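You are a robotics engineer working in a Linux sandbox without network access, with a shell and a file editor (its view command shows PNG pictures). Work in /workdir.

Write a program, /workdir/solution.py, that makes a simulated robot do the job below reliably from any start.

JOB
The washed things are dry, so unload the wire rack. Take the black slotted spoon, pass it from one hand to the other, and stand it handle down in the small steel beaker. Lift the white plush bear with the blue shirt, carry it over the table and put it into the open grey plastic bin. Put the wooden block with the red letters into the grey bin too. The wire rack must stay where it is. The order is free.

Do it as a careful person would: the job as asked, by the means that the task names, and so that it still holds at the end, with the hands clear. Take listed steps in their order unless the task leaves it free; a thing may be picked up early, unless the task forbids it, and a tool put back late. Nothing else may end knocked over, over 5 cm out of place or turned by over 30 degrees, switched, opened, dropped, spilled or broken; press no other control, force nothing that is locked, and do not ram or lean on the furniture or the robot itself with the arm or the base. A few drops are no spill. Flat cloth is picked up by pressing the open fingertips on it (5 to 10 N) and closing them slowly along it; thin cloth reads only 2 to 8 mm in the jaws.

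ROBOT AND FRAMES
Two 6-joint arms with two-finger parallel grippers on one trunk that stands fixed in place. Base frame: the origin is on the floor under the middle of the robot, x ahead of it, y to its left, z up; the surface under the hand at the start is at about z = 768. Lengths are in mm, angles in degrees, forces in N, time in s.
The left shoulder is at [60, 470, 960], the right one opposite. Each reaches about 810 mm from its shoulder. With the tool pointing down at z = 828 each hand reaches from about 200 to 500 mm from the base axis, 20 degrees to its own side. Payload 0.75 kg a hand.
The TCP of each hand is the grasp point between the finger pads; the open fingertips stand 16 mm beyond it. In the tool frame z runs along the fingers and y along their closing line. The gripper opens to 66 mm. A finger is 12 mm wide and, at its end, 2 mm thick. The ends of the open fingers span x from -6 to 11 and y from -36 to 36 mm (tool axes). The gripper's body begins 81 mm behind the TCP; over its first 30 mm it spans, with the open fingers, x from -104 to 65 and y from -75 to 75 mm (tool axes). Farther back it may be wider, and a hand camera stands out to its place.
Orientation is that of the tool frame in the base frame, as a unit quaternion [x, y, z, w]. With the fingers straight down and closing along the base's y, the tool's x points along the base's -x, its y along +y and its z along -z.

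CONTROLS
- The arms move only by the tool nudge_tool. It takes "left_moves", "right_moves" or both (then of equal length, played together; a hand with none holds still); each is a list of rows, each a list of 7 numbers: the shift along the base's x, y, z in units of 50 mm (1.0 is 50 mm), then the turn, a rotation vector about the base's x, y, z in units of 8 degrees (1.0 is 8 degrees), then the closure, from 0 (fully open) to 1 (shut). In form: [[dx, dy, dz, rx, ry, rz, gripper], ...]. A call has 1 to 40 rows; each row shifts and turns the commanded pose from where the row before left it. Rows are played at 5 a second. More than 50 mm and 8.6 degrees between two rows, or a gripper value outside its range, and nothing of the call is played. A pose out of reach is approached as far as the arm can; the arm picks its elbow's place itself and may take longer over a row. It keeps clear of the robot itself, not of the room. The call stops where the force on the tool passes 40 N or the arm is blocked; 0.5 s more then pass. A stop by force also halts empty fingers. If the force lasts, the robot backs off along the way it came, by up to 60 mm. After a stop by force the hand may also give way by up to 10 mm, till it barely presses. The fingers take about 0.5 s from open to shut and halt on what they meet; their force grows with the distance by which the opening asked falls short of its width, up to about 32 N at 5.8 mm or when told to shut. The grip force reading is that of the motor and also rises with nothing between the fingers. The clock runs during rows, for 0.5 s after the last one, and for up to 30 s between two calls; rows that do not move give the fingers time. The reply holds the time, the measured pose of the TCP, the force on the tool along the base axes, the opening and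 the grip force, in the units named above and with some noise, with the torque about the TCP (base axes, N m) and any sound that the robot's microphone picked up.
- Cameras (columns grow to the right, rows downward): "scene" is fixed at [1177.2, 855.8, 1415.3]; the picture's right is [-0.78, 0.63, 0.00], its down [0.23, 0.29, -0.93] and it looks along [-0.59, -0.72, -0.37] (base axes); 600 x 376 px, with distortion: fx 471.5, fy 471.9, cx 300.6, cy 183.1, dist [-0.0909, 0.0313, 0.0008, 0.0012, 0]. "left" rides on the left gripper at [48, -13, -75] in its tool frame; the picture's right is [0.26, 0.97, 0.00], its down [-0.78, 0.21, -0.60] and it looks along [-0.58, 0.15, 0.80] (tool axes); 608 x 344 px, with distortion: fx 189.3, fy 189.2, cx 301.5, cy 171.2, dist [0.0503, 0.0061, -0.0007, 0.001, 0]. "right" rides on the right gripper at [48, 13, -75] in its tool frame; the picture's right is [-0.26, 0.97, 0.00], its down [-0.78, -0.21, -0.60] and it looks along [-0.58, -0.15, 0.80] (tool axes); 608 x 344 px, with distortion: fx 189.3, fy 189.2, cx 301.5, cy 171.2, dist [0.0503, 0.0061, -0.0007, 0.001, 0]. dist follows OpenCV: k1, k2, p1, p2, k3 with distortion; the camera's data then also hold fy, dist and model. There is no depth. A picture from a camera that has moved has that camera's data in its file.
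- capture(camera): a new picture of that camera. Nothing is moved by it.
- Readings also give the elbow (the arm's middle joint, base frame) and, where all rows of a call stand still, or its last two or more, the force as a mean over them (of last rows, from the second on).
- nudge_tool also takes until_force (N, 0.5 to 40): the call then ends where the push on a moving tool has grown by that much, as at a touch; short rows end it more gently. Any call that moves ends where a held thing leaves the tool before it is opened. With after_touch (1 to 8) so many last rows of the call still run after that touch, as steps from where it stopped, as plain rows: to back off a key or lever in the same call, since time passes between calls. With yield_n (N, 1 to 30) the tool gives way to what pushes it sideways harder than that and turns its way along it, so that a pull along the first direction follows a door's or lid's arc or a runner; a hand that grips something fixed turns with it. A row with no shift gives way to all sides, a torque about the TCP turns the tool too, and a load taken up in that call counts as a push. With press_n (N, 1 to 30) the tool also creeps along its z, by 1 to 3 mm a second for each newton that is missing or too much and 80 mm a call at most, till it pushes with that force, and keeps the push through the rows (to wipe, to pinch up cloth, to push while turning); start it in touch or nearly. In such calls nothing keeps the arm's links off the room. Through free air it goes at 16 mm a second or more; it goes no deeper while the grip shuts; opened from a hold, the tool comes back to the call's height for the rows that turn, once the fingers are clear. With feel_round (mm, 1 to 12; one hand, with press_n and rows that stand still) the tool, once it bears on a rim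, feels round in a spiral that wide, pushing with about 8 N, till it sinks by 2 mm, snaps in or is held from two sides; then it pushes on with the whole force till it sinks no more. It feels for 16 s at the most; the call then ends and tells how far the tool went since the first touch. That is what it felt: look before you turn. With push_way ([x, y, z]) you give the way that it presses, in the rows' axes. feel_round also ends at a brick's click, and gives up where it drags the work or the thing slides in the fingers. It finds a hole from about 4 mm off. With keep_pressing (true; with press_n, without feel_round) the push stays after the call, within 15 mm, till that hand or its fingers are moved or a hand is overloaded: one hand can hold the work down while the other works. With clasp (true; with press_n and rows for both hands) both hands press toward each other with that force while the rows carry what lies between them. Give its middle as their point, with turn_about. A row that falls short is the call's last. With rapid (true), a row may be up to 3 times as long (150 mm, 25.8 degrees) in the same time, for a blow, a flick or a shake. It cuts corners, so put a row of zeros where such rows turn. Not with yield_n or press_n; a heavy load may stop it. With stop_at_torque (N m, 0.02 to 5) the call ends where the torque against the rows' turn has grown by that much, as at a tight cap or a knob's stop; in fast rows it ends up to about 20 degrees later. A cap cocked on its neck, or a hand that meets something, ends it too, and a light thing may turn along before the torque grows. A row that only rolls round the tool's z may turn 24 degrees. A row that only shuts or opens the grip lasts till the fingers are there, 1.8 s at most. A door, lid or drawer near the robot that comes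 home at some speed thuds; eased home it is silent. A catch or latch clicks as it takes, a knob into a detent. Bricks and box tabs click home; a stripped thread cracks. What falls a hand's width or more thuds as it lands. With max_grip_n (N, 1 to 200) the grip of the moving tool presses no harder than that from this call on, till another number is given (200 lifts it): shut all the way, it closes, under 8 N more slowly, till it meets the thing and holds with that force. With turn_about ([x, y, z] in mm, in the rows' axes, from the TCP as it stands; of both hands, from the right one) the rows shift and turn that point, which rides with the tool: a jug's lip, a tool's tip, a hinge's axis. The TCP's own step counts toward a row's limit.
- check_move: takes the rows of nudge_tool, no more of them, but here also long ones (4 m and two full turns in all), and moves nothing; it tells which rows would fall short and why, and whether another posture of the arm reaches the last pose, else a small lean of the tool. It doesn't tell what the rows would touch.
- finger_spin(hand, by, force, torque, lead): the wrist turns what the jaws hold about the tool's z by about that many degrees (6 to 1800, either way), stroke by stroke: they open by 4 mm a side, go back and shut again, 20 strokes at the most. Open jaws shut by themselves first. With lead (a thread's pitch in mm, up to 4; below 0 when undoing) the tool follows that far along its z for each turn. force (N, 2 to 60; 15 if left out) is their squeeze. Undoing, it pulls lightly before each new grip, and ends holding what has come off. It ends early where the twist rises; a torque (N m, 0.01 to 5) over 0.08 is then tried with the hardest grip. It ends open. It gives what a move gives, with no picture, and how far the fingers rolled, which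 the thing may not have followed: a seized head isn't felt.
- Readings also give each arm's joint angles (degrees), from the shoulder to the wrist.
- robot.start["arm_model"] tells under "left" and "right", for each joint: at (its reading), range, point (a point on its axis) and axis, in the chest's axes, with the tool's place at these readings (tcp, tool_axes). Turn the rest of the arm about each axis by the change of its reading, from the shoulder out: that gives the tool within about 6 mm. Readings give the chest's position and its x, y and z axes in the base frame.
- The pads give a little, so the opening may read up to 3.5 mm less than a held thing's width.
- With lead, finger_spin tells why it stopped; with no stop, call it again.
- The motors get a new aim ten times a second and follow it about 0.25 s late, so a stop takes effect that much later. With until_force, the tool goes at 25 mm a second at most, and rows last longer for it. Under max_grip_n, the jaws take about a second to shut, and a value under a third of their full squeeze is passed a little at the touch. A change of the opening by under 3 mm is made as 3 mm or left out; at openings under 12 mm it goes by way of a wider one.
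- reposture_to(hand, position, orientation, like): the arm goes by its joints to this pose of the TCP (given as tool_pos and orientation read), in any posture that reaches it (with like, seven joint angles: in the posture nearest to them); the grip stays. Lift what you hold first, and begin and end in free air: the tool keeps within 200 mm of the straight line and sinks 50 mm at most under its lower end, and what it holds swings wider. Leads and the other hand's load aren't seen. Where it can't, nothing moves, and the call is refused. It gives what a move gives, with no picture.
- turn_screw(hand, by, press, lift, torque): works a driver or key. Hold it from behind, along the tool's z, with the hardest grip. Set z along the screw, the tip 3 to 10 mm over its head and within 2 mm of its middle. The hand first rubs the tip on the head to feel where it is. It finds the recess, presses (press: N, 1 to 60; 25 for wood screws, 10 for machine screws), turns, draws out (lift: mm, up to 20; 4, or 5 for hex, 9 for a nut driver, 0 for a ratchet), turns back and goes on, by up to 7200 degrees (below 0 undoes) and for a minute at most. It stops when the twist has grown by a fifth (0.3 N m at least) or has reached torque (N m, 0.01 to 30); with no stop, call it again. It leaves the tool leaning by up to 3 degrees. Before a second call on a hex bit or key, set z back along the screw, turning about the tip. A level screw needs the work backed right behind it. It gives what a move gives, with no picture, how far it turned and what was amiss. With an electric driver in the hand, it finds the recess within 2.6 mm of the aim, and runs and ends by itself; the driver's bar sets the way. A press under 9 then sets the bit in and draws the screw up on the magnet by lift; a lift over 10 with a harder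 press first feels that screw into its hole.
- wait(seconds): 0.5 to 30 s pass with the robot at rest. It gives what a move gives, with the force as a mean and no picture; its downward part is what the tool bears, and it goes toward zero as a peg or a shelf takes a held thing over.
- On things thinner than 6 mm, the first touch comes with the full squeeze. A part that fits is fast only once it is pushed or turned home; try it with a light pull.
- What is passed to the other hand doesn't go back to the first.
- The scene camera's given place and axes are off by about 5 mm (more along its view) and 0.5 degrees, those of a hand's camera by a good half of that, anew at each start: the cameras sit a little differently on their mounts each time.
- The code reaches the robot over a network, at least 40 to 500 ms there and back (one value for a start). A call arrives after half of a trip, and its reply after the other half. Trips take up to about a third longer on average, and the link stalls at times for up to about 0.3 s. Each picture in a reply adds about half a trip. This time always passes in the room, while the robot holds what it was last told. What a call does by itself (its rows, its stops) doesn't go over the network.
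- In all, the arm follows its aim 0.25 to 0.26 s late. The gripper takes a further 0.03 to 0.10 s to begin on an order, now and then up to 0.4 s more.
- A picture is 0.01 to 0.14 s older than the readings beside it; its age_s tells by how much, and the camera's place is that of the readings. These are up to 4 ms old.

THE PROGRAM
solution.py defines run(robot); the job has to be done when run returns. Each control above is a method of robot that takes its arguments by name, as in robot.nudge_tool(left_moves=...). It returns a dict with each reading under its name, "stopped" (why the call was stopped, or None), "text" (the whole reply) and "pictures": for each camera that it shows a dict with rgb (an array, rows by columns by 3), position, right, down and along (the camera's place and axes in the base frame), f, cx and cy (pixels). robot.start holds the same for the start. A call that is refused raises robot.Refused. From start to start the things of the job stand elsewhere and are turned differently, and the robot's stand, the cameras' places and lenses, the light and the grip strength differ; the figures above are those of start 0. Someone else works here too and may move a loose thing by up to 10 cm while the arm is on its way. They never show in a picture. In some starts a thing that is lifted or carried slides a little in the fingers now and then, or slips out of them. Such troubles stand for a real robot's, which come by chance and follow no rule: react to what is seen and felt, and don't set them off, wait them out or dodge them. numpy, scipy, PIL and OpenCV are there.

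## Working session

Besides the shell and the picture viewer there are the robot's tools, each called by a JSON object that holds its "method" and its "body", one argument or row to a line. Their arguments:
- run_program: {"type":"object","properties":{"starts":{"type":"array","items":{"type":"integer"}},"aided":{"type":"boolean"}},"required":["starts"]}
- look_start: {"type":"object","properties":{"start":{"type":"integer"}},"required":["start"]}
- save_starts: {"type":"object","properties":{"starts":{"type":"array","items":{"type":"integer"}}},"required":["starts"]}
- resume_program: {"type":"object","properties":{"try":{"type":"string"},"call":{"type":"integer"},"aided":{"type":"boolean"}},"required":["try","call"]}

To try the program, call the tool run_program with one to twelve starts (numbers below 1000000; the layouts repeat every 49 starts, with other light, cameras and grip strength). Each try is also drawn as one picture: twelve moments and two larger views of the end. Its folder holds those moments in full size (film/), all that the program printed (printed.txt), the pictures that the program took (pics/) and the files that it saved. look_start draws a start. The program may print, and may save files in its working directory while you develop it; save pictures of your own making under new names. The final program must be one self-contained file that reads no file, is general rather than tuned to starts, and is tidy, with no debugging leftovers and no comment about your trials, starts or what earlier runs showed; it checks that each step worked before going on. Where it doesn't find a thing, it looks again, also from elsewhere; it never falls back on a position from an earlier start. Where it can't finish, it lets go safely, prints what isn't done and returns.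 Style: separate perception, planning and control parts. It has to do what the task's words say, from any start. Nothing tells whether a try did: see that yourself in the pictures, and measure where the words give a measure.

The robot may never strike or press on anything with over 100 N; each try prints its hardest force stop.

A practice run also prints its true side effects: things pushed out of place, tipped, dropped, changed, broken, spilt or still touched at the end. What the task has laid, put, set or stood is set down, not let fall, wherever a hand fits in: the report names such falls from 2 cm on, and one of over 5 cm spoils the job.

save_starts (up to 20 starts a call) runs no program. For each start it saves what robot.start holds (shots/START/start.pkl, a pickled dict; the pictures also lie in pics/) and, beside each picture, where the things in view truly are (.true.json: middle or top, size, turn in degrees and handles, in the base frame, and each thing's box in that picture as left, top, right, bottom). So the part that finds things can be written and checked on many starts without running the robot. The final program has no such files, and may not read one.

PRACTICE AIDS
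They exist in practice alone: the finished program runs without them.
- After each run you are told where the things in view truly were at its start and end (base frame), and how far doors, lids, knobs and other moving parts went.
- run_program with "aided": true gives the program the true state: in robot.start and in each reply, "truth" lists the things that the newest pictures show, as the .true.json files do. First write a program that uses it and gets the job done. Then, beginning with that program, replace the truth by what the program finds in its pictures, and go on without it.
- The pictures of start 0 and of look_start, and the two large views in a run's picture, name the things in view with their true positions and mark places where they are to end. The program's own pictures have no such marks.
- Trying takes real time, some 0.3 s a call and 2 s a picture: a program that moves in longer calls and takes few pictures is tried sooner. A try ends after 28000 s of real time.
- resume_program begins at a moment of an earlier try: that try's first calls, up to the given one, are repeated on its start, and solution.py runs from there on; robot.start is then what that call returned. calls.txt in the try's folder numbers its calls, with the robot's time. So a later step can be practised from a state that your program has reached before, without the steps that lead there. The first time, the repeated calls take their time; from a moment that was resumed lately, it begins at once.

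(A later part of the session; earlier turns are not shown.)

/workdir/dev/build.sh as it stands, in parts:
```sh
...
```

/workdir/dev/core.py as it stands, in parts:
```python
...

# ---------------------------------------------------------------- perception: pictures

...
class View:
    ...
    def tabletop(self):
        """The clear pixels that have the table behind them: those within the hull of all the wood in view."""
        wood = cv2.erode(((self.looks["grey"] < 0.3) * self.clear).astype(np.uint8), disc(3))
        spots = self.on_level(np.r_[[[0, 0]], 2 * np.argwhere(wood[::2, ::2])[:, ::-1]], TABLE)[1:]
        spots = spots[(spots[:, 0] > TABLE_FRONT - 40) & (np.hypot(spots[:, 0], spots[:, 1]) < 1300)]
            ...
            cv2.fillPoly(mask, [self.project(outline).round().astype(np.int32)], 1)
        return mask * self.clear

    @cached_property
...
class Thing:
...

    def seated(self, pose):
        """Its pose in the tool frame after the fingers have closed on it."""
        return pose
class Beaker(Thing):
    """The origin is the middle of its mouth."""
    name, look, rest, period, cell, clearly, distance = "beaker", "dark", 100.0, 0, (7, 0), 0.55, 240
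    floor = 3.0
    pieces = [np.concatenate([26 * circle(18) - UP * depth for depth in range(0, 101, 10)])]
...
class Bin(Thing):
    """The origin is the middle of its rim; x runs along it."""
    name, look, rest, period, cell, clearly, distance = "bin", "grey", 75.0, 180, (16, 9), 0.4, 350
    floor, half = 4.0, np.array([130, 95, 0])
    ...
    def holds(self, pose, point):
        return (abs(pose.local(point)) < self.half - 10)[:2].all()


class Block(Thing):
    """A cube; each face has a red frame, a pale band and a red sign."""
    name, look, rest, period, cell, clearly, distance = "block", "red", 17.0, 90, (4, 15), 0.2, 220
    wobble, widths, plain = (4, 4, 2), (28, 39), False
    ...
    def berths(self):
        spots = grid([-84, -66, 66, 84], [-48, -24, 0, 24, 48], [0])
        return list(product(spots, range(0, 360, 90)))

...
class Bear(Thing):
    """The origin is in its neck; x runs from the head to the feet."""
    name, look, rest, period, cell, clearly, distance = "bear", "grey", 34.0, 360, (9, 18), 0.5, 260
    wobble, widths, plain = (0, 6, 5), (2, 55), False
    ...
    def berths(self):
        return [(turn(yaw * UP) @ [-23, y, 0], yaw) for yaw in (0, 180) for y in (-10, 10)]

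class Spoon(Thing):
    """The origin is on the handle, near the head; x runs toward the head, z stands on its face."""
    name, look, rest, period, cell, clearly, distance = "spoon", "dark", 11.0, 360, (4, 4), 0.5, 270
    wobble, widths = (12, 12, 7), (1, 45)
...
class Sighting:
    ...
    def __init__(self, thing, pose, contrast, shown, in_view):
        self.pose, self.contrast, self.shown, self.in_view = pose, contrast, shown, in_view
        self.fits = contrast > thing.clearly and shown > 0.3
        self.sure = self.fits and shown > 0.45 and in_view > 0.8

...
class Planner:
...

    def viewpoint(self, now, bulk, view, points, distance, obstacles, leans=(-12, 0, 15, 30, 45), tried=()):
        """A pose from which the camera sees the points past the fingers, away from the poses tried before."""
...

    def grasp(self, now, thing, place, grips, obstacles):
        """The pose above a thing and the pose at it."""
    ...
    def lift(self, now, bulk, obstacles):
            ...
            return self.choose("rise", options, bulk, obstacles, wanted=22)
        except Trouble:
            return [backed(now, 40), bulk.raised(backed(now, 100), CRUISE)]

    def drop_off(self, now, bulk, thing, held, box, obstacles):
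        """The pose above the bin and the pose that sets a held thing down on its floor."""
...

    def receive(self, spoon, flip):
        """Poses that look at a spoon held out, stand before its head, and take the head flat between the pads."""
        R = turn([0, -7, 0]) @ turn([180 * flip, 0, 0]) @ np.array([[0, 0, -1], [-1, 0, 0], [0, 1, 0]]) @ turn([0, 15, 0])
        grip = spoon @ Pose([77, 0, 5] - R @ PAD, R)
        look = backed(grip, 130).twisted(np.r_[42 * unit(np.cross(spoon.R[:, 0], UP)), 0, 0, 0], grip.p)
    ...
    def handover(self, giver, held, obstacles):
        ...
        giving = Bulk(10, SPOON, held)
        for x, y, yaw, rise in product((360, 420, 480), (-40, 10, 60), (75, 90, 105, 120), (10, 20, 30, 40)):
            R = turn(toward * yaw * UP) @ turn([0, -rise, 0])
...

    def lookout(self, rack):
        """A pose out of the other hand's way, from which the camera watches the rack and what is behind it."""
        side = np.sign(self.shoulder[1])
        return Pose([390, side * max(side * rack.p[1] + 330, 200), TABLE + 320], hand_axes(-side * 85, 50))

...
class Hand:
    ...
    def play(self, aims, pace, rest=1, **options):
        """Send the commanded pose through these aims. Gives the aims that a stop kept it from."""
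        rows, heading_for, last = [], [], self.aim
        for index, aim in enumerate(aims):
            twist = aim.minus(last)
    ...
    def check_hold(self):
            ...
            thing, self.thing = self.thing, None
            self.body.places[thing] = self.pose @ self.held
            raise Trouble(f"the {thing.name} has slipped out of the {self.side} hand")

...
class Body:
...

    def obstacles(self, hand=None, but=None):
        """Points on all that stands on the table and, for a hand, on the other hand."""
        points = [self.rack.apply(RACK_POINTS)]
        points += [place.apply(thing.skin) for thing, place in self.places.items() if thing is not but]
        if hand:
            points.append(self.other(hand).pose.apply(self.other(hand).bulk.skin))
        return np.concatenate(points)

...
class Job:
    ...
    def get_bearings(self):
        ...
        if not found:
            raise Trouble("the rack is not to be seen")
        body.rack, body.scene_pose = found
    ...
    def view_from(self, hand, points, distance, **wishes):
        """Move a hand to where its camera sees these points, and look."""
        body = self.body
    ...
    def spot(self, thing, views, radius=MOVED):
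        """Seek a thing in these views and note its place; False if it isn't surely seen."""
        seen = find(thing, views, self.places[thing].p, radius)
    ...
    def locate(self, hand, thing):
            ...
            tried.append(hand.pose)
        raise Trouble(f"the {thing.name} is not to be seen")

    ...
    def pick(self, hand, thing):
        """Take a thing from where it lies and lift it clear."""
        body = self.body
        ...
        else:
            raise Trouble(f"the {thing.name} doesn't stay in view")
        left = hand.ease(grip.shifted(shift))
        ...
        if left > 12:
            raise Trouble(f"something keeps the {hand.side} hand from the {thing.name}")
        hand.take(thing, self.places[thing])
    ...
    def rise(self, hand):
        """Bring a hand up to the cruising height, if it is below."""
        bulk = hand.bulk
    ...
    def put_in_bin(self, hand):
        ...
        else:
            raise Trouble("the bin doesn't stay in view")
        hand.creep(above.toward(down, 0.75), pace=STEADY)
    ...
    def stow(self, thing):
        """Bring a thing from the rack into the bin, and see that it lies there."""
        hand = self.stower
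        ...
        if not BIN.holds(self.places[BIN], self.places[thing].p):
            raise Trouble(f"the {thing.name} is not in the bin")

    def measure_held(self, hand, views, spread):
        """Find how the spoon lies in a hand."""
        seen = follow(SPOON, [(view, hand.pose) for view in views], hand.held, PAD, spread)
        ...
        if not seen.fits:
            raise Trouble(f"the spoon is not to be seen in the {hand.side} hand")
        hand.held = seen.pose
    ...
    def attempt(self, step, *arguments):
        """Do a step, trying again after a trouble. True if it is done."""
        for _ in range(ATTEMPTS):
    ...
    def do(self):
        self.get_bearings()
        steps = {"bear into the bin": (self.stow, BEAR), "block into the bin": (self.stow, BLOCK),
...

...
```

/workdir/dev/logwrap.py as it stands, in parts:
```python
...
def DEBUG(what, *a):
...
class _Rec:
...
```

View /workdir/view/b.png

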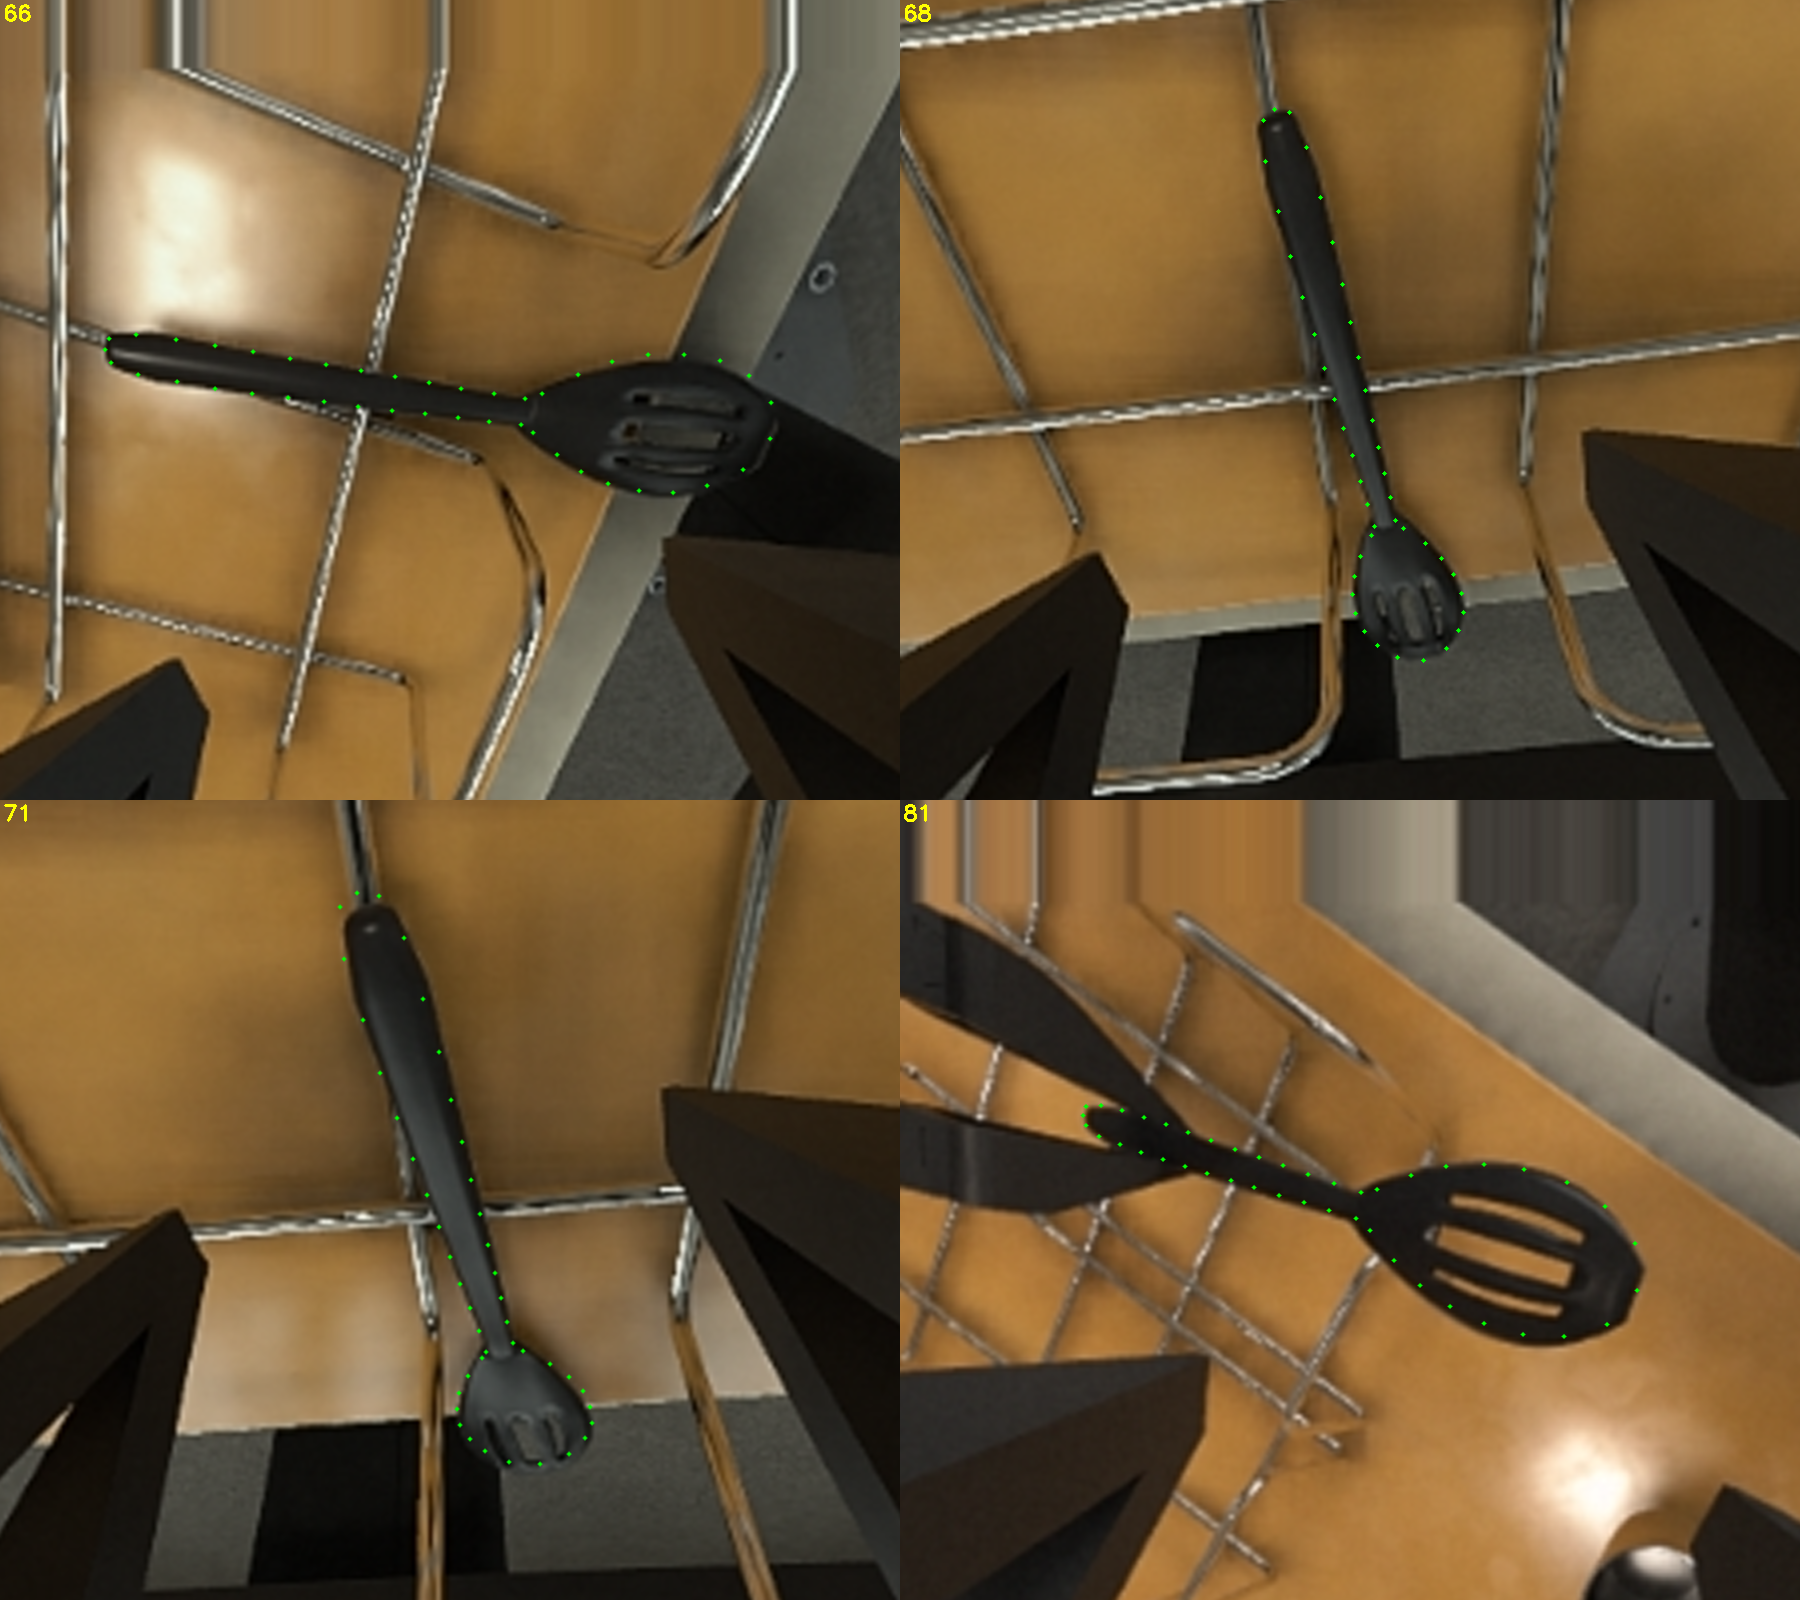

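```bash
cd /workdir && python - <<'EOF'
def sub(path, old, new, count=1):
    s=open(path).read(); assert s.count(old)>=1, (path, old); open(path,'w').write(s.replace(old,new,count))
p='src/20_view.py'
sub(p,'.astype(np.uint8), disc(3))\n        spots','.astype(np.uint8), disc(9))\n        spots')
sub(p,'        return mask * self.clear\n','        return cv2.dilate(mask, disc(9)) * self.clear\n')
p='src/25_things.py'
sub(p,'''        self.fits = contrast > thing.clearly and shown > 0.3
        self.sure = self.fits and shown > 0.45 and in_view > 0.8''','''        self.fits = contrast > 0.8 * thing.clearly and shown > 0.3
        self.sure = contrast > thing.clearly and shown > 0.45 and in_view > 0.8''')
sub(p,'"dark", 100.0, 0, (7, 0), 0.55, 240\n    floor = 3.0','"dark", 100.0, 0, (7, 0), 0.6, 250\n    floor, leans = 3.0, (15, 30, 45, 60)')
sub(p,'(16, 9), 0.4, 350','(16, 9), 0.42, 370')
sub(p,'(4, 15), 0.2, 220','(4, 15), 0.25, 220')
sub(p,'(9, 18), 0.5, 260','(9, 18), 0.55, 260')
sub(p,'(4, 4), 0.5, 270','(4, 4), 0.6, 270')
sub(p,'''        spots = grid([-84, -66, 66, 84], [-48, -24, 0, 24, 48], [0])
        return list(product(spots, range(0, 360, 90)))''','''        return list(product(grid([-82, 82], [-20, 0, 20], [0]), range(0, 360, 90)))''')
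sub(p,'''        return [(turn(yaw * UP) @ [-23, y, 0], yaw) for yaw in (0, 180) for y in (-10, 10)]''',
'''        return [(turn(yaw * UP) @ [x, y, 0], yaw) for yaw in (0, 180) for x in (-28, -9, 10) for y in (-10, 10)]''')
s=open(p).read()
s+='''

def find_standing(views, beaker):
    """The best match for the spoon as it leans in the beaker, handle down."""
    for view in views:
        view.hide(beaker.apply(BEAKER.skin[::5]), 1)
    base = Pose(beaker.p - 50 * UP)
    seeds = grid(np.arange(0, 180, 30), [-82, -75, -68], np.arange(0, 360, 8), [0], [0], [0])
    found = Search(SPOON, [(view, base) for view in views], Pose([53, 0, 0])).best(
        seeds, np.array([20, 4, 6, 3, 3, 2]), np.array([np.inf, np.inf, np.inf, 5, 5, 4]))
    found.pose = base @ found.pose
    return found
'''
open(p,'w').write(s)

p='src/30_plan.py'
s=open(p).read()
a=s.index("    def viewpoint("); b=s.index("    def grasp(")
s=s[:a]+'''    def viewpoint(self, now, bulk, view, points, distance, leans, obstacles, tried):
        """A pose from which the camera sees the points past the fingers, away from the poses tried before."""
        mount, sight, options = self.calibration.mount(self.side), turn([0, -12, 0]) @ UP, []
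        middle, points = (points.min(0) + points.max(0)) / 2, points[::len(points) // 60 + 1]
        for yaw, lean, share in product(range(-180, 180, 20), leans, (0.85, 1, 1.25, 1.55, 1.9)):
            R = hand_axes(yaw, lean)
            pose = bulk.raised(Pose(middle - R @ (mount.p + share * distance * sight), R), CRUISE)
            hidden = 1 - sample(view.clear, view.project(points, pose @ mount)).mean()
            repeated = sum(norm(pose.p - other.p) < 120 and pose.R[:, 0] @ other.R[:, 0] > 0.5 for other in tried)
            cost = 8 * hidden + 3 * repeated + ((lean - leans[0]) / 50) ** 2 + 1.5 * abs(share - 1)
            options.append((cost + self.swing(now, pose), [pose]))
        return self.choose("look", options, bulk, obstacles, wanted=40)[0]

'''+s[b:]
a=s.index("    def drop_off("); b=s.index("    def receive(")
s=s[:a]+'''    def drop_off(self, now, bulk, thing, held, berths, leans, obstacles):
        """The pose above one of the berths (a point to rest on and a yaw) and the pose that sets a held thing on it."""
        options = []
        for (spot, yaw), lean, roll in product(berths, leans, (-12, 0, 12)):
            R = hand_axes(0, lean, roll) @ held.R
            place = Pose(at_height(spot, TABLE - 50), turn((yaw - yaw_of(R[:, 0])) * UP) @ R)
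            pose = bulk.raised(place @ held.inv(), spot[2])
            cost = (tilt_of(abs(R[:, 2])) / 30) ** 2 + (lean / 60) ** 2 + self.swing(now, pose)
            for drift in (0, 0.35):
                way = UP + drift * unit(flat(self.shoulder - pose.p))
                options.append((cost + drift, [pose.shifted(way * (CRUISE - spot[2])), pose]))
        return self.choose(f"set the {thing.name} down", options, bulk, obstacles, wanted=18)

'''+s[b:]
s=s.replace("R = turn([0, -7, 0]) @","R = turn([0, 5, 0]) @").replace("Pose([77, 0, 5] - R @ PAD, R)","Pose([77, 0, -3] - R @ PAD, R)")
s=s.replace("product((360, 420, 480), (-40, 10, 60)","product((400, 450, 500), (-40, 10, 60)")
s=s.replace("return Pose([390, side * max(side * rack.p[1] + 330, 200), TABLE + 320], hand_axes(-side * 85, 50))","return Pose([400, side * max(side * rack[1] + 360, 280), TABLE + 320], hand_axes(-side * 85, 38))")
s=s.replace("    def lookout(self, rack):","    def lookout(self, rack):")
open(p,'w').write(s)

p='src/40_control.py'
sub(p,"rows, heading_for, last = [], [], self.aim\n        for index, aim in enumerate(aims):","rows, last = [], self.aim\n        for aim in aims:")
sub(p,'Send the commanded pose through these aims. Gives the aims that a stop kept it from.','Send the commanded pose through these aims. True if something stopped it.')
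sub(p,"self.body.places[thing] = self.pose @ self.held\n","self.body.places[thing] = Pose(at_height(self.pose.apply(self.held.p), TABLE + thing.rest))\n")
sub(p,'''            points.append(self.other(hand).pose.apply(self.other(hand).bulk.skin))
''','''            other = self.other(hand)
            points.append(other.pose.apply(other.bulk.skin))
            for ends in self.arms[other.side].links(other.pose):
                points.append((np.linspace(*ends, 10)[:, None] + grid(*[[-28, 28]] * 3)).reshape(-1, 3))
''')
sub(p,'''    def obstacles(self, hand=None, but=None):
        """Points on all that stands on the table and, for a hand, on the other hand."""''','''    def obstacles(self, hand=None, but=()):
        """Points on all that stands on the table and, for a hand, on the other arm."""''')
sub(p,"if thing is not but]","if thing not in but]")
EOF
cat > src/50_job.py <<'EOF'


# ---------------------------------------------------------------- the job

ATTEMPTS = 5
MOVED, STRAYED = 130, 330  # how far from its last place a thing is sought at first, and at most


class Job:
    """The right hand empties the rack; the left hand watches the bin for it and takes the spoon over."""

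    def __init__(self, robot):
        self.body = Body(robot)
        self.places = self.body.places
        self.right, self.left = (self.body.hands[side] for side in SIDES)
        self.passed = False

    # ------------------------------------------------------------ finding things

    def find_landmark(self):
        body = self.body
        for camera in ("scene", "scene", *SIDES):
            if camera in SIDES:
                body.hands[camera].travel(body.hands[camera].plan.lookout(np.zeros(3)))
            found = find_rack(body.look(camera), least=0.22)
            if found:
                body.rack, body.scene_pose = found[0], found[1] if camera == "scene" else None
                return
        raise Trouble("the rack is not to be seen")

    def get_bearings(self):
        """Calibrate both hands on the rack, and find all the things."""
        body = self.body
        views = [body.look(camera) for camera in ("scene", *SIDES)]
        self.park(self.left)
        views.append(body.look(self.left.side))
        views.append(self.view_from(self.right, body.rack.apply(1.15 * RACK_POINTS * [1, 1, 0]), 430, BIN.leans))
        for thing in (BEAR, BLOCK, SPOON):
            if not self.spot(thing, views, body.rack.p, 220):
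                self.locate(self.right, thing, body.rack, views)
        for hand, thing in ((self.right, BIN), (self.left, BEAKER)):
            beside = body.rack.shifted([0, np.sign(hand.plan.shoulder[1]) * 380, thing.rest])
            seen = find(thing, views, beside.p, STRAYED)
            DEBUG("hint", thing, seen)
            self.locate(hand, thing, seen.pose if seen.fits else beside, views)

    def park(self, hand):
        """Take an empty hand out of the other's way."""
        pose = hand.plan.lookout(self.body.rack.p)
        if not hand.thing and not hand.near(pose, 40):
            hand.travel(pose)

    def view_from(self, hand, points, distance, leans, tried=()):
        """Move a hand to where its camera sees these points, and look."""
        body = self.body
        frame = body.view(hand.side, body.robot.start["pictures"][hand.side], own_only=True)
        pose = hand.plan.viewpoint(hand.pose, hand.bulk, frame, points, distance, leans, body.obstacles(hand), tried)
        hand.travel(pose)
        return body.look(hand.side)

    def spot(self, thing, views, near, radius=MOVED):
        """Seek a thing in these views and note its place; False if it isn't surely seen."""
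        seen = find(thing, views, near, radius)
        DEBUG("spot", thing, seen)
        if seen.sure:
            self.places[thing] = seen.pose
        return seen.sure

    def locate(self, hand, thing, place=None, views=()):
        """Look at a thing's last place. If it isn't there, look by turns at the likest match and at unseen ground."""
        place = place or self.places.get(thing) or self.body.rack
        last, views, tried, distance = at_height(place.p, TABLE), list(views), [], thing.distance
        ground = last + grid(*[np.arange(-STRAYED, STRAYED + 1, 30)] * 2, [0])
        unseen = sorted(ground[ground[:, 0] > TABLE_FRONT + 40], key=lambda point: norm(point - last))
        for attempt in range(8):
            view = self.view_from(hand, place.apply(thing.skin), distance, thing.leans, tried)
            if self.spot(thing, [view], place.p):
                return view
            views += [view] if tried else [view, self.body.look("scene")]
            tried.append(hand.pose)
            unseen = [point for point, seen in zip(unseen, view.sees(np.array(unseen))) if not seen] or [last]
            guess = find(thing, views, last, STRAYED)
            DEBUG("hint", thing, guess)
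            if guess.sure or (attempt % 2 == 0 and guess.contrast > thing.clearly / 2):
                place, distance = guess.pose, thing.distance
            else:
                place, distance = Pose(unseen[0] + thing.rest * UP), 400
        raise Trouble(f"the {thing.name} is not to be seen")

    def confirm(self, hand, thing, planned):
        """Look at a thing from close by. Gives its shift from the planned place, or None if the plan no longer holds."""
        place = self.places[thing]
        seen = follow(thing, [(self.body.look(hand.side), place)], Pose(), np.zeros(3), [1, 1, 4, 5, 5, 1])
        DEBUG("confirm", thing, seen, place)
        place = place @ seen.pose
        change = place.minus(planned)
        if not seen.fits or norm(change[3:]) > 15 or abs(change[2]) > 12:
            return None
        self.places[thing] = place
        return flat(change[3:])

    def bin_stays(self):
        """Check the bin's place from afar, and note the new one if it has been moved."""
        box = self.places[BIN]
        seen = find(BIN, [self.body.look(camera) for camera in ("scene", *SIDES)], box.p, MOVED)
        DEBUG("hint", BIN, seen)
        if seen.contrast > BIN.clearly / 3 and BIN.apart(seen.pose, box) < 20:
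            return True
        if seen.sure:
            self.places[BIN] = seen.pose
        else:
            self.locate(self.left, BIN)
        return False

    def measure_held(self, hand, views, spread):
        """Find how the spoon lies in a hand."""
        for widening in (1, 2.5):
            seen = follow(SPOON, [(view, hand.pose) for view in views], hand.held, PAD, widening * np.array(spread))
            DEBUG("held", SPOON, seen, hand.pose, hand)
            if seen.fits:
                hand.held = seen.pose
                return
        raise Trouble(f"the spoon is not to be seen in the {hand.side} hand")

    # ------------------------------------------------------------ taking and putting

    def pick(self, hand, thing, grips):
        """Take a thing from where it lies and lift it clear."""
        body = self.body
        self.park(body.other(hand))
        for _ in range(3):
            view = self.locate(hand, thing)
            for other, place in list(self.places.items()):
                if other is not thing and view.sees(place.apply(other.skin)).mean() > 0.8:
                    self.spot(other, [view], place.p)
            place = self.places[thing]
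            above, grip = hand.plan.grasp(hand.pose, thing, place, grips, body.obstacles(hand, but=[thing]))
            hand.travel(above)
            hand.settle(above, within=6, tries=1)
            shift = self.confirm(hand, thing, place)
            if shift is None:
                continue
            hand.creep(backed(grip, 55).shifted(shift), pace=STEADY)
            hand.settle(backed(grip, 55).shifted(shift), tries=2)
            shift = self.confirm(hand, thing, place)
            if shift is not None:
                break
            hand.go(above)
        else:
            raise Trouble(f"the {thing.name} doesn't stay in view")
        short = hand.ease(grip.shifted(shift))
        DEBUG("eased", hand, grip.shifted(shift))
        if short > 12:
            raise Trouble(f"something keeps the {hand.side} hand from the {thing.name}")
        hand.take(thing, self.places[thing])
        DEBUG("took", hand)
        self.rise(hand)

    def rise(self, hand):
        """Bring a hand up to the cruising height, if it is below."""
        bulk = hand.bulk
        if bulk.lowest(hand.pose) < CRUISE - 30:
            clear, top = hand.plan.lift(hand.pose, bulk, self.body.obstacles(hand))
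            hand.go(clear, top, pace=SLOW)
            hand.settle(top, within=10, tries=1)

    def set_down(self, hand, above, down):
        """Lower a held thing till it rests, let it go, and draw the hand back."""
        thing = hand.thing
        short = hand.ease(down.shifted(-3 * UP), within=4)
        DEBUG("eased", hand, down)
        if short > 45:
            raise Trouble(f"something keeps the {thing.name} from coming down")
        self.places[thing] = hand.pose @ hand.held
        hand.release(hand.width + 16 if thing is BLOCK else OPENING)
        hand.go(above, pace=STEADY)
        hand.release()

    def put_in_bin(self, hand):
        body, thing = self.body, hand.thing
        for attempt in range(4):
            box = self.places[BIN]
            berths = [(at_height(box.apply(spot), TABLE + BIN.floor), yaw_of(box.R[:, 0]) + yaw)
                      for spot, yaw in thing.berths()]
            wish = hand.pose, hand.bulk, thing, hand.held, berths, range(-32, 33, 8)
            try:
                above, down = hand.plan.drop_off(*wish, body.obstacles())
            except Trouble:
                above, down = hand.plan.drop_off(*wish, body.obstacles(but=[BEAR, BLOCK]))
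            hand.travel(above)
            hand.settle(above, within=6, tries=1)
            if attempt == 0:
                self.view_from(self.left, box.apply(BIN.skin), BIN.distance, (30, 45, 55))
            if self.bin_stays():
                hand.creep(above.toward(down, 0.7), pace=STEADY)
                return self.set_down(hand, above, down)
        raise Trouble("the bin doesn't stay in view")

    def stow(self, thing):
        """Bring a thing from the rack into the bin, and see that it lies there."""
        hand = self.right
        if BIN not in self.places:
            self.locate(hand, BIN)
        if hand.thing is not thing:
            self.pick(hand, thing, thing.grips())
        self.put_in_bin(hand)
        view = self.view_from(hand, self.places[BIN].apply(BIN.skin), BIN.distance, BIN.leans)
        self.spot(BIN, [view], self.places[BIN].p)
        if not self.spot(thing, [view], self.places[thing].p):
            self.locate(hand, thing)
        if not BIN.holds(self.places[BIN], self.places[thing].p):
            raise Trouble(f"the {thing.name} is not in the bin")

    # ------------------------------------------------------------ the spoon

    def pass_spoon(self):
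        """Hold the spoon out by its handle, and take it by its head."""
        body, giver, taker = self.body, self.right, self.left
        self.park(taker)
        offer, flip = taker.plan.handover(giver.plan, giver.held, body.obstacles())
        giver.travel(offer)
        taker.travel(taker.plan.receive(giver.pose @ giver.held, flip)[0])
        self.measure_held(giver, [body.look(side) for side in SIDES], [6, 10, 4, 8, 2, 3])
        spoon = giver.pose @ giver.held
        _, before, grip = taker.plan.receive(spoon, flip)
        try:
            taker.go(backed(grip, 110), before, pace=STEADY)
            taker.settle(before, tries=2)
            DEBUG("look", body, taker.side)
            short = taker.ease(grip, within=3)
            DEBUG("eased", taker, grip)
            DEBUG("look", body, taker.side)
            if short > 12:
                raise Trouble("something keeps the left hand from the spoon")
            taker.take(SPOON, spoon)
        except Trouble:
            taker.go(backed(grip, 110), pace=STEADY)
            raise
        DEBUG("took", taker)
        DEBUG("look", body, taker.side)
        self.passed = True
        giver.release()
        giver.go(backed(giver.pose, 110), pace=STEADY)
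        taker.check_hold()
        self.measure_held(taker, [body.look(side) for side in SIDES], [8, 8, 6, 4, 3, 5])

    def stand_spoon(self):
        """Lower the spoon into the beaker, while the other hand watches from the side."""
        body, hand, watcher = self.body, self.left, self.right
        if BEAKER not in self.places:
            self.locate(watcher, BEAKER)
        column = self.places[BEAKER].apply(BEAKER.skin * [1, 1, 2] + 100 * UP)
        self.spot(BEAKER, [self.view_from(watcher, column, 380, (40, 50, 60))], self.places[BEAKER].p)
        for _ in range(5):
            mouth, held = self.places[BEAKER].p, hand.held
            path = hand.plan.insertion(hand.pose, Bulk(hand.width), held, mouth, body.obstacles())
            hand.travel(path[0])
            hand.settle(path[0], tries=2)
            views = [body.look(side) for side in SIDES]
            self.measure_held(hand, views, [5, 6, 4, 3, 2, 6])
            if not self.spot(BEAKER, views, mouth):
                self.locate(watcher, BEAKER)
            if max(norm(self.places[BEAKER].p - mouth), norm(hand.held.apply(SPOON.end) - held.apply(SPOON.end))) < 12:
                break
        else:
            raise Trouble("the spoon and the beaker don't stay in line")
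        path = [pose.shifted(self.places[BEAKER].p - mouth) @ held @ hand.held.inv() for pose in path]
        hand.settle(path[0].toward(path[1], 0.55), within=2.5)
        DEBUG("eased", hand, path[0].toward(path[1], 0.55))
        for pose in (path[1], path[1].toward(path[2], 0.5), path[2]):
            short = hand.ease(pose, within=4)
            DEBUG("eased", hand, pose)
            DEBUG("look", body, watcher.side)
            if short > 20:
                raise Trouble("something keeps the spoon out of the beaker")
        self.places[SPOON] = hand.pose @ hand.held
        hand.release()
        hand.go(backed(hand.pose, 60), pace=SLOW)
        hand.go(backed(hand.pose, 40))

    def spoon_stands(self):
        views = [self.body.look(camera) for camera in ("scene", *SIDES)]
        seen = find_standing(views, self.places[BEAKER])
        DEBUG("stands", SPOON, seen)
        return seen.fits

    def move_spoon(self):
        if not self.passed:
            if not self.right.thing:
                self.pick(self.right, SPOON, SPOON.grips())
            self.pass_spoon()
        elif not self.left.thing:
            self.park(self.right)
            self.pick(self.left, SPOON, SPOON.neck_grips())
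        self.stand_spoon()
        if not self.spoon_stands():
            raise Trouble("the spoon doesn't stand in the beaker")

    # ------------------------------------------------------------ the whole

    def attempt(self, step, *arguments):
        """Do a step, trying again after a trouble. True if it is done."""
        for _ in range(ATTEMPTS):
            try:
                self.recover()
                step(*arguments)
                return True
            except (Trouble, self.body.robot.Refused) as trouble:
                print("Trouble:", trouble)
        return False

    def recover(self):
        """Open the empty hands, and bring both up to where they move freely."""
        for hand in (self.left, self.right):
            if not hand.thing and hand.opening < OPENING:
                hand.release()
            if self.body.rack:
                self.rise(hand)

    def let_go(self):
        """Set down on the table whatever a hand still holds."""
        for hand in (self.left, self.right):
            if hand.thing:
                self.park(self.body.other(hand))
                spots = grid([400, 480, 560], np.sign(hand.plan.shoulder[1]) * np.arange(0, 500, 80), [TABLE])
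                berths = list(product(spots, range(0, 360, 60)))
                above, down = hand.plan.drop_off(hand.pose, hand.bulk, hand.thing, hand.held, berths,
                                                 range(-60, 61, 30), self.body.obstacles(hand))
                hand.travel(above)
                self.set_down(hand, above, down)

    def do(self):
        steps = {"block into the bin": (self.stow, BLOCK), "bear into the bin": (self.stow, BEAR),
                 "spoon into the beaker": (self.move_spoon,)}
        undone = list(steps)
        if self.attempt(self.find_landmark):
            self.attempt(self.get_bearings)
            for name, step in steps.items():
                if self.attempt(*step):
                    undone.remove(name)
                elif not self.attempt(self.let_go):
                    break
        print("Not done: " + ", ".join(undone) if undone else "All done.")


def run(robot):
    Job(robot).do()
EOF
python - <<'EOF'
def sub(path, old, new, count=1):
    s=open(path).read(); assert s.count(old)>=1, (path, old); open(path,'w').write(s.replace(old,new,count))
p='/workdir/src/25_things.py'
sub(p,'''        return (abs(pose.local(point)) < self.half - 10)[:2].all()
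''','''        return (abs(pose.local(point)) < self.half - 10)[:2].all()

    def apart(self, pose, other):
        """How far its corners lie apart in two poses."""
        return min(np.linalg.norm(pose.apply(self.rim) - other.apply(way * self.rim), axis=1).max() for way in (1, -1))
''')
sub(p,'''    def seated(self, pose):
        return centred(pose, pose.R[:, 1])''','''    def neck_grips(self):
        """Grips that leave the handle free for the beaker."""
        return [(0, np.array([16.0, 0, 1]), 90, 9)]

    def seated(self, pose):
        return centred(pose, pose.R[:, 1])''')
p='/workdir/dev/logwrap.py'
sub(p,"    head = '  [%d %.0fs] %s' % (n, tt, what)\n","    head = '  [%d %.0fs] %s' % (n, tt, what)\n    if what == 'look' and isinstance(a[0], Body): a[0].look(a[1]); return\n")
sub(p,"'c %.2f s %.2f' % (seen.contrast, seen.shown)","'c %.2f s %.2f v %.2f' % (seen.contrast, seen.shown, seen.in_view)")
sub(p,"(pose.apply([4, 0, 4]) if th is SPOON else pose.p)","(pose.apply([4, 0, -2]) if th is SPOON else pose.p)")
sub(p,"s.log.append((name, kw, dict(rep))); _truth(rep)","s.log.append((name, kw, dict(rep))); _truth(rep); _snap(len(s.log) - 1)")
s=open(p).read()
a=s.index("_run = run")
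s=s[:a]+'''STATES = {}; RESUME = None
def _snap(n):
    j = _G.get('job')
    if not j or j.body.rack is None: return
    b = j.body; P = lambda p: None if p is None else (p.p, p.R)
    STATES[n] = dict(state=b.calibration.state, cov=b.calibration.covariance, rack=P(b.rack), scene=P(b.scene_pose), places={t.name: P(p) for t, p in b.places.items()},
                     hands={s: (P(h.aim), h.opening, h.thing and h.thing.name, P(h.held)) for s, h in b.hands.items()}, passed=j.passed)
def run(robot):
    rec = _Rec(robot); _G.clear(); _G.update(rec=rec, T={}, T0={}); VIEWS.clear(); EVENTS.clear(); STATES.clear(); t0 = _time.process_time()
    try:
        if RESUME:
            log, _, _, states = _pickle.load(open('/workdir/runs/%s/log.pkl' % RESUME[0], 'rb')); s = states[RESUME[1]]
            now = rec.start; rec.start = log[0][2]; rec.log[0] = ('start', {}, {**rec.start, **{k: v for k, v in now.items() if k != 'pictures'}})
            for entry in log[:RESUME[1] + 1]:
                for t in entry[2].get('truth') or []: _G['T'][t['name']] = t; _G['T0'].setdefault(t['name'], t)
            job = _G['job'] = Job(rec); b = _G['body'] = job.body; P = lambda p: None if p is None else Pose(*p); TH = {t.name: t for t in (BEAKER, BIN, BLOCK, BEAR, SPOON)}
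            b.note(now if 'left_width' in now else [e[2] for e in log[:RESUME[1] + 1] if 'left_width' in e[2]][-1])
            b.calibration.adopt(s['state']); b.calibration.covariance = s['cov']; b.rack, b.scene_pose = P(s['rack']), P(s['scene']); job.passed = s['passed']
            b.places.update({TH[n]: P(p) for n, p in s['places'].items()})
            for side, (aim, opening, thing, held) in s['hands'].items():
                h = b.hands[side]; h.aim, h.opening, h.thing, h.held = P(aim), opening, TH.get(thing), P(held)
            RESUME[2](job)
        else:
            _truth(robot.start); job = _G['job'] = Job(rec); job.do()
    finally:
        _pickle.dump((rec.log, VIEWS, EVENTS, STATES), open('log.pkl', 'wb'))
        print('cpu %.0f s' % (_time.process_time() - t0))
'''
open(p,'w').write(s)
EOF
cat > dev/fake.py <<'EOF'
# a kinematic stand-in for the robot, to test planning on all layouts
import sys; sys.path.insert(0,'/workdir/dev')
from t_find import *
import core, geo
class Fake:
    Refused=KeyError
    def __init__(s,st): s.start=st
def dbg(what,*a):
    if isinstance(a[0],Planner):
        pl,cost,path,bulk,ob=a
        R.append('%s %.1f/%.0f/%.0f'%(what.split()[0],cost,min(bulk.gap(p,ob) for p in path),tilt_of(-path[-1].R[:,2])))
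core.DEBUG=dbg
def vp(b,h,pts,d,leans):
    frame=b.view(h.side,b.robot.start['pictures'][h.side],own_only=True)
    p=h.plan.viewpoint(h.pose,h.bulk,frame,pts,d,leans,b.obstacles(h),()); h.read=p
    R[-1]+='@%.0f'%norm((p@camera_mount(h.side)).p-pts.mean(0))
for s in eval(sys.argv[1]):
    R=[]; t0=time.time(); st=geo.start(s); T=geo.truth(s); b=Body(Fake(st)); r,l=b.hands['right'],b.hands['left']
    b.rack=Pose(at_height(T['wire rack']['centre'],TABLE),turn([0,0,-1]))
    for th in (BIN,BEAKER): 
        t=true_pose(th,T,Pose())
        b.places[th]=t or Pose([560,-600,843],turn([0,0,s*40]))
    b.places[BEAR]=b.rack@Pose([53,-59,38],turn([0,0,59])); b.places[BLOCK]=b.rack@Pose([60,80,17]); b.places[SPOON]=b.rack@Pose([-126,19,12],turn([0,0,187])@turn([0,7.5,0]))
    try:
        l.read=l.plan.lookout(b.rack.p); R.append('out %.1f %.1f'%(l.plan.strain(l.read),r.plan.strain(r.plan.lookout(b.rack.p))))
        vp(b,r,b.rack.apply(1.15*RACK_POINTS*[1,1,0]),430,BIN.leans)
        for th in (BLOCK,BEAR,SPOON):
            r.width=66; r.thing=None; l.read=l.plan.lookout(b.rack.p)
            above,g=r.plan.grasp(r.pose,th,b.places[th],th.grips(),b.obstacles(r,but=[th]))
            r.read=g; r.thing=th; r.held=th.seated(g.inv()@b.places.pop(th)); r.width={BEAR:12,BLOCK:33,SPOON:8}[th]
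            r.read=r.plan.lift(g,r.bulk,b.obstacles(r))[1]
            if th is not SPOON:
                box=b.places[BIN]; berths=[(at_height(box.apply(spot),TABLE+BIN.floor),yaw_of(box.R[:,0])+yaw) for spot,yaw in th.berths()]
                a,d=r.plan.drop_off(r.pose,r.bulk,th,r.held,berths,range(-32,33,8),b.obstacles()); b.places[th]=d@r.held; r.read=a
                if th is BEAR: vp(b,l,box.apply(BIN.skin),BIN.distance,(30,45,55))
        offer,flip=l.plan.handover(r.plan,r.held,b.obstacles()); sp=offer@r.held; g=l.plan.receive(sp,flip)[-1]
        R.append('flip%d %s'%(flip,sp.p.round())); l.read=g; r.read=backed(offer,110); r.thing=None; r.width=66
        vp(b,r,b.places[BEAKER].apply(BEAKER.skin*[1,1,2]+100*UP),380,(40,50,60))
        l.plan.insertion(g,Bulk(5),g.inv()@sp,b.places[BEAKER].p,b.obstacles())
    except Trouble as e: R.append('TROUBLE %s'%e)
    print(s,b.places[BIN].p[:2].round(),' | '.join(R),'%.1fs'%(time.time()-t0))
EOF
dev/build.sh dev/logwrap.py; (python dev/fake.py "range(0,12)" > /tmp/f1.txt & python dev/fake.py "range(12,24)" > /tmp/f2.txt; wait; cat /tmp/f1.txt /tmp/f2.txt)
```

```text
0 [ 567. -461.] out 0.0 0.0 | look 1.7/40/15@538 | take 3.1/6/22 | rise 0.6/20/22 | set 0.5/16/20 | take 0.6/13/16 | rise 0.1/20/16 | set 1.3/17/8 | look 1.4/40/55@574 | take 0.2/19/9 | rise 1.0/15/9 | take 0.1/40/66 | flip1 [400.  10. 966.] | look 0.2/40/40@380 | stand 0.3/40/16 4.1s
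1 [ 426. -551.] out 0.0 0.0 | look 1.7/40/15@538 | take 2.2/7/11 | rise 0.7/20/11 | set 0.4/19/0 | take 0.6/13/16 | rise 0.1/20/16 | set 0.8/18/8 | look 1.2/40/55@574 | take 0.0/18/8 | rise 0.9/15/8 | take 0.1/40/66 | flip1 [400.  10. 966.] | look 0.2/40/50@380 | stand 0.4/40/18 3.0s
2 [ 337. -565.] out 0.0 0.0 | look 1.7/40/15@538 | take 2.2/7/11 | rise 0.7/20/11 | set 0.3/19/0 | take 0.6/13/16 | rise 0.1/20/16 | set 0.9/20/8 | look 1.5/40/55@574 | take 0.0/18/8 | rise 0.9/15/8 | take 0.1/40/66 | flip1 [400.  10. 966.] | look 0.1/40/40@380 | stand 0.3/40/17 3.1s
3 [ 526. -456.] out 0.0 0.0 | look 1.7/40/15@538 | take 2.2/7/11 | rise 0.7/20/11 | set 0.2/19/0 | take 0.6/13/16 | rise 0.1/20/16 | set 1.1/19/8 | look 1.2/40/55@574 | take 0.0/18/8 | rise 0.9/15/8 | take 0.1/40/66 | flip1 [400.  10. 966.] | look 0.1/40/50@380 | stand 0.4/40/17 3.9s
4 [ 489. -546.] out 0.0 0.0 | look 1.6/40/15@538 | take 2.2/7/11 | rise 0.6/20/11 | set 0.2/19/0 | take 0.6/13/16 | rise 0.1/20/16 | set 1.0/20/8 | look 1.5/40/55@574 | take 0.0/18/8 | rise 0.9/15/8 | take 0.1/40/66 | flip1 [400.  10. 966.] | look 0.1/40/40@380 | stand 0.5/40/21 4.1s
5 [ 560. -600.] out 0.0 0.0 | look 1.7/40/15@538 | take 2.2/7/11 | rise 0.7/20/11 | set 0.7/19/0 | take 0.6/13/16 | rise 0.1/20/16 | set 1.0/18/14 | look 2.0/40/55@703 | take 0.0/18/8 | rise 0.9/15/8 | take 0.1/40/66 | flip1 [400.  10. 966.] | look 0.1/40/50@380 | stand 0.5/40/20 3.0s
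6 [ 495. -443.] out 0.0 0.0 | look 1.7/40/15@538 | take 2.2/7/11 | rise 0.7/20/11 | set 0.5/19/0 | take 0.6/13/16 | rise 0.1/20/16 | set 1.2/18/14 | look 1.1/40/55@463 | take 0.0/18/8 | rise 0.9/15/8 | take 0.1/40/66 | flip1 [400.  10. 966.] | look 0.2/40/50@380 | stand 0.4/40/17 6.3s
7 [ 395. -442.] out 0.0 0.0 | look 1.7/40/30@667 | take 4.3/6/33 | rise 0.7/19/33 | set 0.4/16/16 | take 0.6/13/16 | rise 0.1/20/16 | set 1.2/18/8 | look 1.0/40/55@463 | take 0.6/13/6 | rise 1.0/15/6 | take 0.2/40/76 | flip1 [400.  10. 951.] | look 0.1/40/50@380 | stand 0.4/40/20 4.0s
8 [ 560. -600.] out 0.0 0.0 | look 1.8/40/15@538 | take 2.2/7/11 | rise 0.7/20/11 | set 0.4/19/0 | take 0.6/13/16 | rise 0.1/20/16 | set 1.3/13/12 | look 2.0/40/55@703 | take 0.0/18/8 | rise 0.9/15/8 | take 0.1/40/66 | flip1 [400.  10. 966.] | look 0.1/40/40@380 | stand 0.3/40/16 3.2s
9 [ 408. -437.] out 0.0 0.0 | look 1.7/40/15@538 | take 3.1/6/22 | rise 0.6/20/22 | set 0.3/16/8 | take 0.6/13/16 | rise 0.1/20/16 | set 1.1/18/8 | look 0.9/40/55@463 | take 0.3/19/9 | rise 1.0/15/9 | take 0.1/40/66 | flip1 [400.  10. 966.] | look 0.4/40/60@380 | stand 0.3/40/16 4.5s
10 [ 560. -600.] out 0.0 0.0 | look 1.8/40/15@538 | take 2.2/7/11 | rise 0.7/20/11 | set 0.5/16/14 | take 0.6/13/16 | rise 0.1/20/16 | set 1.2/19/8 | look 2.0/40/55@703 | take 0.0/18/8 | rise 0.9/15/8 | take 0.1/40/66 | flip1 [400.  10. 966.] | look 0.2/38/50@380 | stand 0.3/40/16 2.6s
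11 [ 531. -581.] out 0.0 0.0 | look 1.7/40/15@538 | take 2.3/8/16 | rise 0.6/22/16 | set 0.2/16/0 | take 0.6/13/16 | rise 0.1/20/16 | set 1.1/18/8 | look 1.7/40/55@703 | take 0.1/18/8 | rise 0.9/15/8 | take 0.1/40/66 | flip1 [400.  10. 966.] | look 0.2/40/50@380 | stand 0.9/40/26 1.9s
12 [ 354. -395.] out 0.0 0.0 | look 1.7/40/15@538 | take 2.2/7/11 | rise 0.7/20/11 | set 0.5/19/0 | take 0.6/13/16 | rise 0.1/20/16 | set 0.8/18/8 | look 0.6/40/45@463 | take 0.0/18/8 | rise 0.9/15/8 | take 0.1/40/66 | flip1 [400.  10. 966.] | look 0.2/40/50@380 | stand 0.3/40/16 2.8s
13 [ 406. -511.] out 0.0 0.0 | look 1.6/40/15@538 | take 2.2/7/11 | rise 0.7/20/11 | set 0.3/19/0 | take 0.6/13/16 | rise 0.1/20/16 | set 0.9/20/8 | look 1.3/40/55@463 | take 0.0/18/8 | rise 0.9/15/8 | take 0.1/40/66 | flip1 [400.  10. 966.] | look 0.1/40/40@380 | stand 0.6/40/21 3.7s
14 [ 560. -600.] out 0.0 0.0 | look 1.7/40/15@538 | take 2.0/7/11 | rise 0.3/21/11 | set 0.6/19/0 | take 0.6/13/16 | rise 0.1/20/16 | set 1.0/18/14 | look 2.0/40/55@703 | take 0.0/18/8 | rise 0.9/15/8 | take 0.1/40/66 | flip1 [400.  10. 966.] | look 0.2/40/40@380 | stand 0.3/40/16 3.2s
15 [ 379. -474.] out 0.0 0.0 | look 1.8/40/15@538 | take 2.2/7/11 | rise 0.7/20/11 | set 0.6/19/0 | take 0.6/13/16 | rise 0.1/20/16 | set 0.8/18/8 | look 1.0/40/55@463 | take 0.0/18/8 | rise 0.9/15/8 | take 0.1/40/66 | flip1 [400.  10. 966.] | look 0.2/40/50@380 | stand 0.4/40/20 2.3s
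16 [ 522. -527.] out 0.0 0.0 | look 1.7/40/15@538 | take 3.1/6/22 | rise 0.6/20/22 | set 0.4/16/8 | take 0.6/13/16 | rise 0.1/20/16 | set 1.2/18/8 | look 1.6/40/55@574 | take 0.2/19/9 | rise 1.0/15/9 | take 0.1/40/66 | flip1 [400.  10. 966.] | look 0.1/40/50@380 | stand 0.3/40/17 4.0s
17 [ 349. -536.] out 0.0 0.0 | look 1.7/40/15@538 | take 2.2/7/11 | rise 0.7/20/11 | set 0.3/19/0 | take 0.6/13/16 | rise 0.1/20/16 | set 0.9/20/8 | look 1.2/40/55@463 | take 0.0/18/8 | rise 0.9/15/8 | take 0.1/40/66 | flip1 [400.  10. 966.] | look 0.1/40/50@380 | stand 0.4/40/18 3.2s
18 [ 335. -489.] out 0.0 0.0 | look 1.8/40/15@538 | take 2.2/7/11 | rise 0.7/20/11 | set 0.3/19/0 | take 0.6/13/16 | rise 0.1/20/16 | set 1.0/20/8 | look 1.1/40/55@463 | take 0.0/18/8 | rise 0.9/15/8 | take 0.1/40/66 | flip1 [400.  10. 966.] | look 0.1/40/50@380 | stand 0.5/40/21 3.0s
19 [ 472. -423.] out 0.0 0.0 | look 1.7/40/30@667 | take 4.3/6/33 | rise 0.7/19/33 | set 0.3/16/16 | take 0.6/13/16 | rise 0.1/20/16 | set 1.2/18/8 | look 0.8/40/55@463 | take 0.6/13/6 | rise 1.0/15/6 | take 0.2/40/76 | flip1 [400.  10. 951.] | look 0.3/40/60@380 | stand 0.4/40/20 5.6s
20 [ 536. -536.] out 0.0 0.0 | look 1.7/40/15@538 | take 2.0/7/11 | rise 0.3/21/11 | set 0.2/19/0 | take 0.6/13/16 | rise 0.1/20/16 | set 1.0/20/8 | look 1.5/40/55@574 | take 0.0/18/8 | rise 0.9/15/8 | take 0.1/40/66 | flip1 [400.  10. 966.] | look 0.1/40/50@380 | stand 0.3/40/15 4.0s
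21 [ 341. -390.] out 0.0 0.0 | look 1.7/40/15@538 | take 3.1/6/22 | rise 0.6/20/22 | set 0.6/16/8 | take 0.6/13/16 | rise 0.1/20/16 | set 0.8/18/8 | look 0.6/40/45@463 | take 0.3/19/9 | rise 1.0/15/9 | take 0.1/40/66 | flip1 [400.  10. 966.] | look 0.2/40/50@380 | stand 0.4/40/17 2.7s
22 [ 346. -526.] out 0.0 0.0 | look 1.7/40/15@538 | take 2.2/7/11 | rise 0.7/20/11 | set 0.4/19/0 | take 0.6/13/16 | rise 0.1/20/16 | set 0.8/20/8 | look 1.0/40/55@463 | take 0.0/18/8 | rise 0.9/15/8 | take 0.1/40/66 | flip1 [400.  10. 966.] | look 0.1/40/40@380 | stand 0.5/40/20 3.5s
23 [ 370. -498.] out 0.0 0.0 | look 1.6/40/15@538 | take 3.1/6/22 | rise 0.6/20/22 | set 0.5/16/8 | take 0.6/13/16 | rise 0.1/20/16 | set 0.8/18/8 | look 0.9/40/55@463 | take 0.3/19/9 | rise 1.0/15/9 | take 0.1/40/66 | flip1 [400.  10. 966.] | look 0.1/40/50@380 | stand 0.3/40/16 2.7s
```

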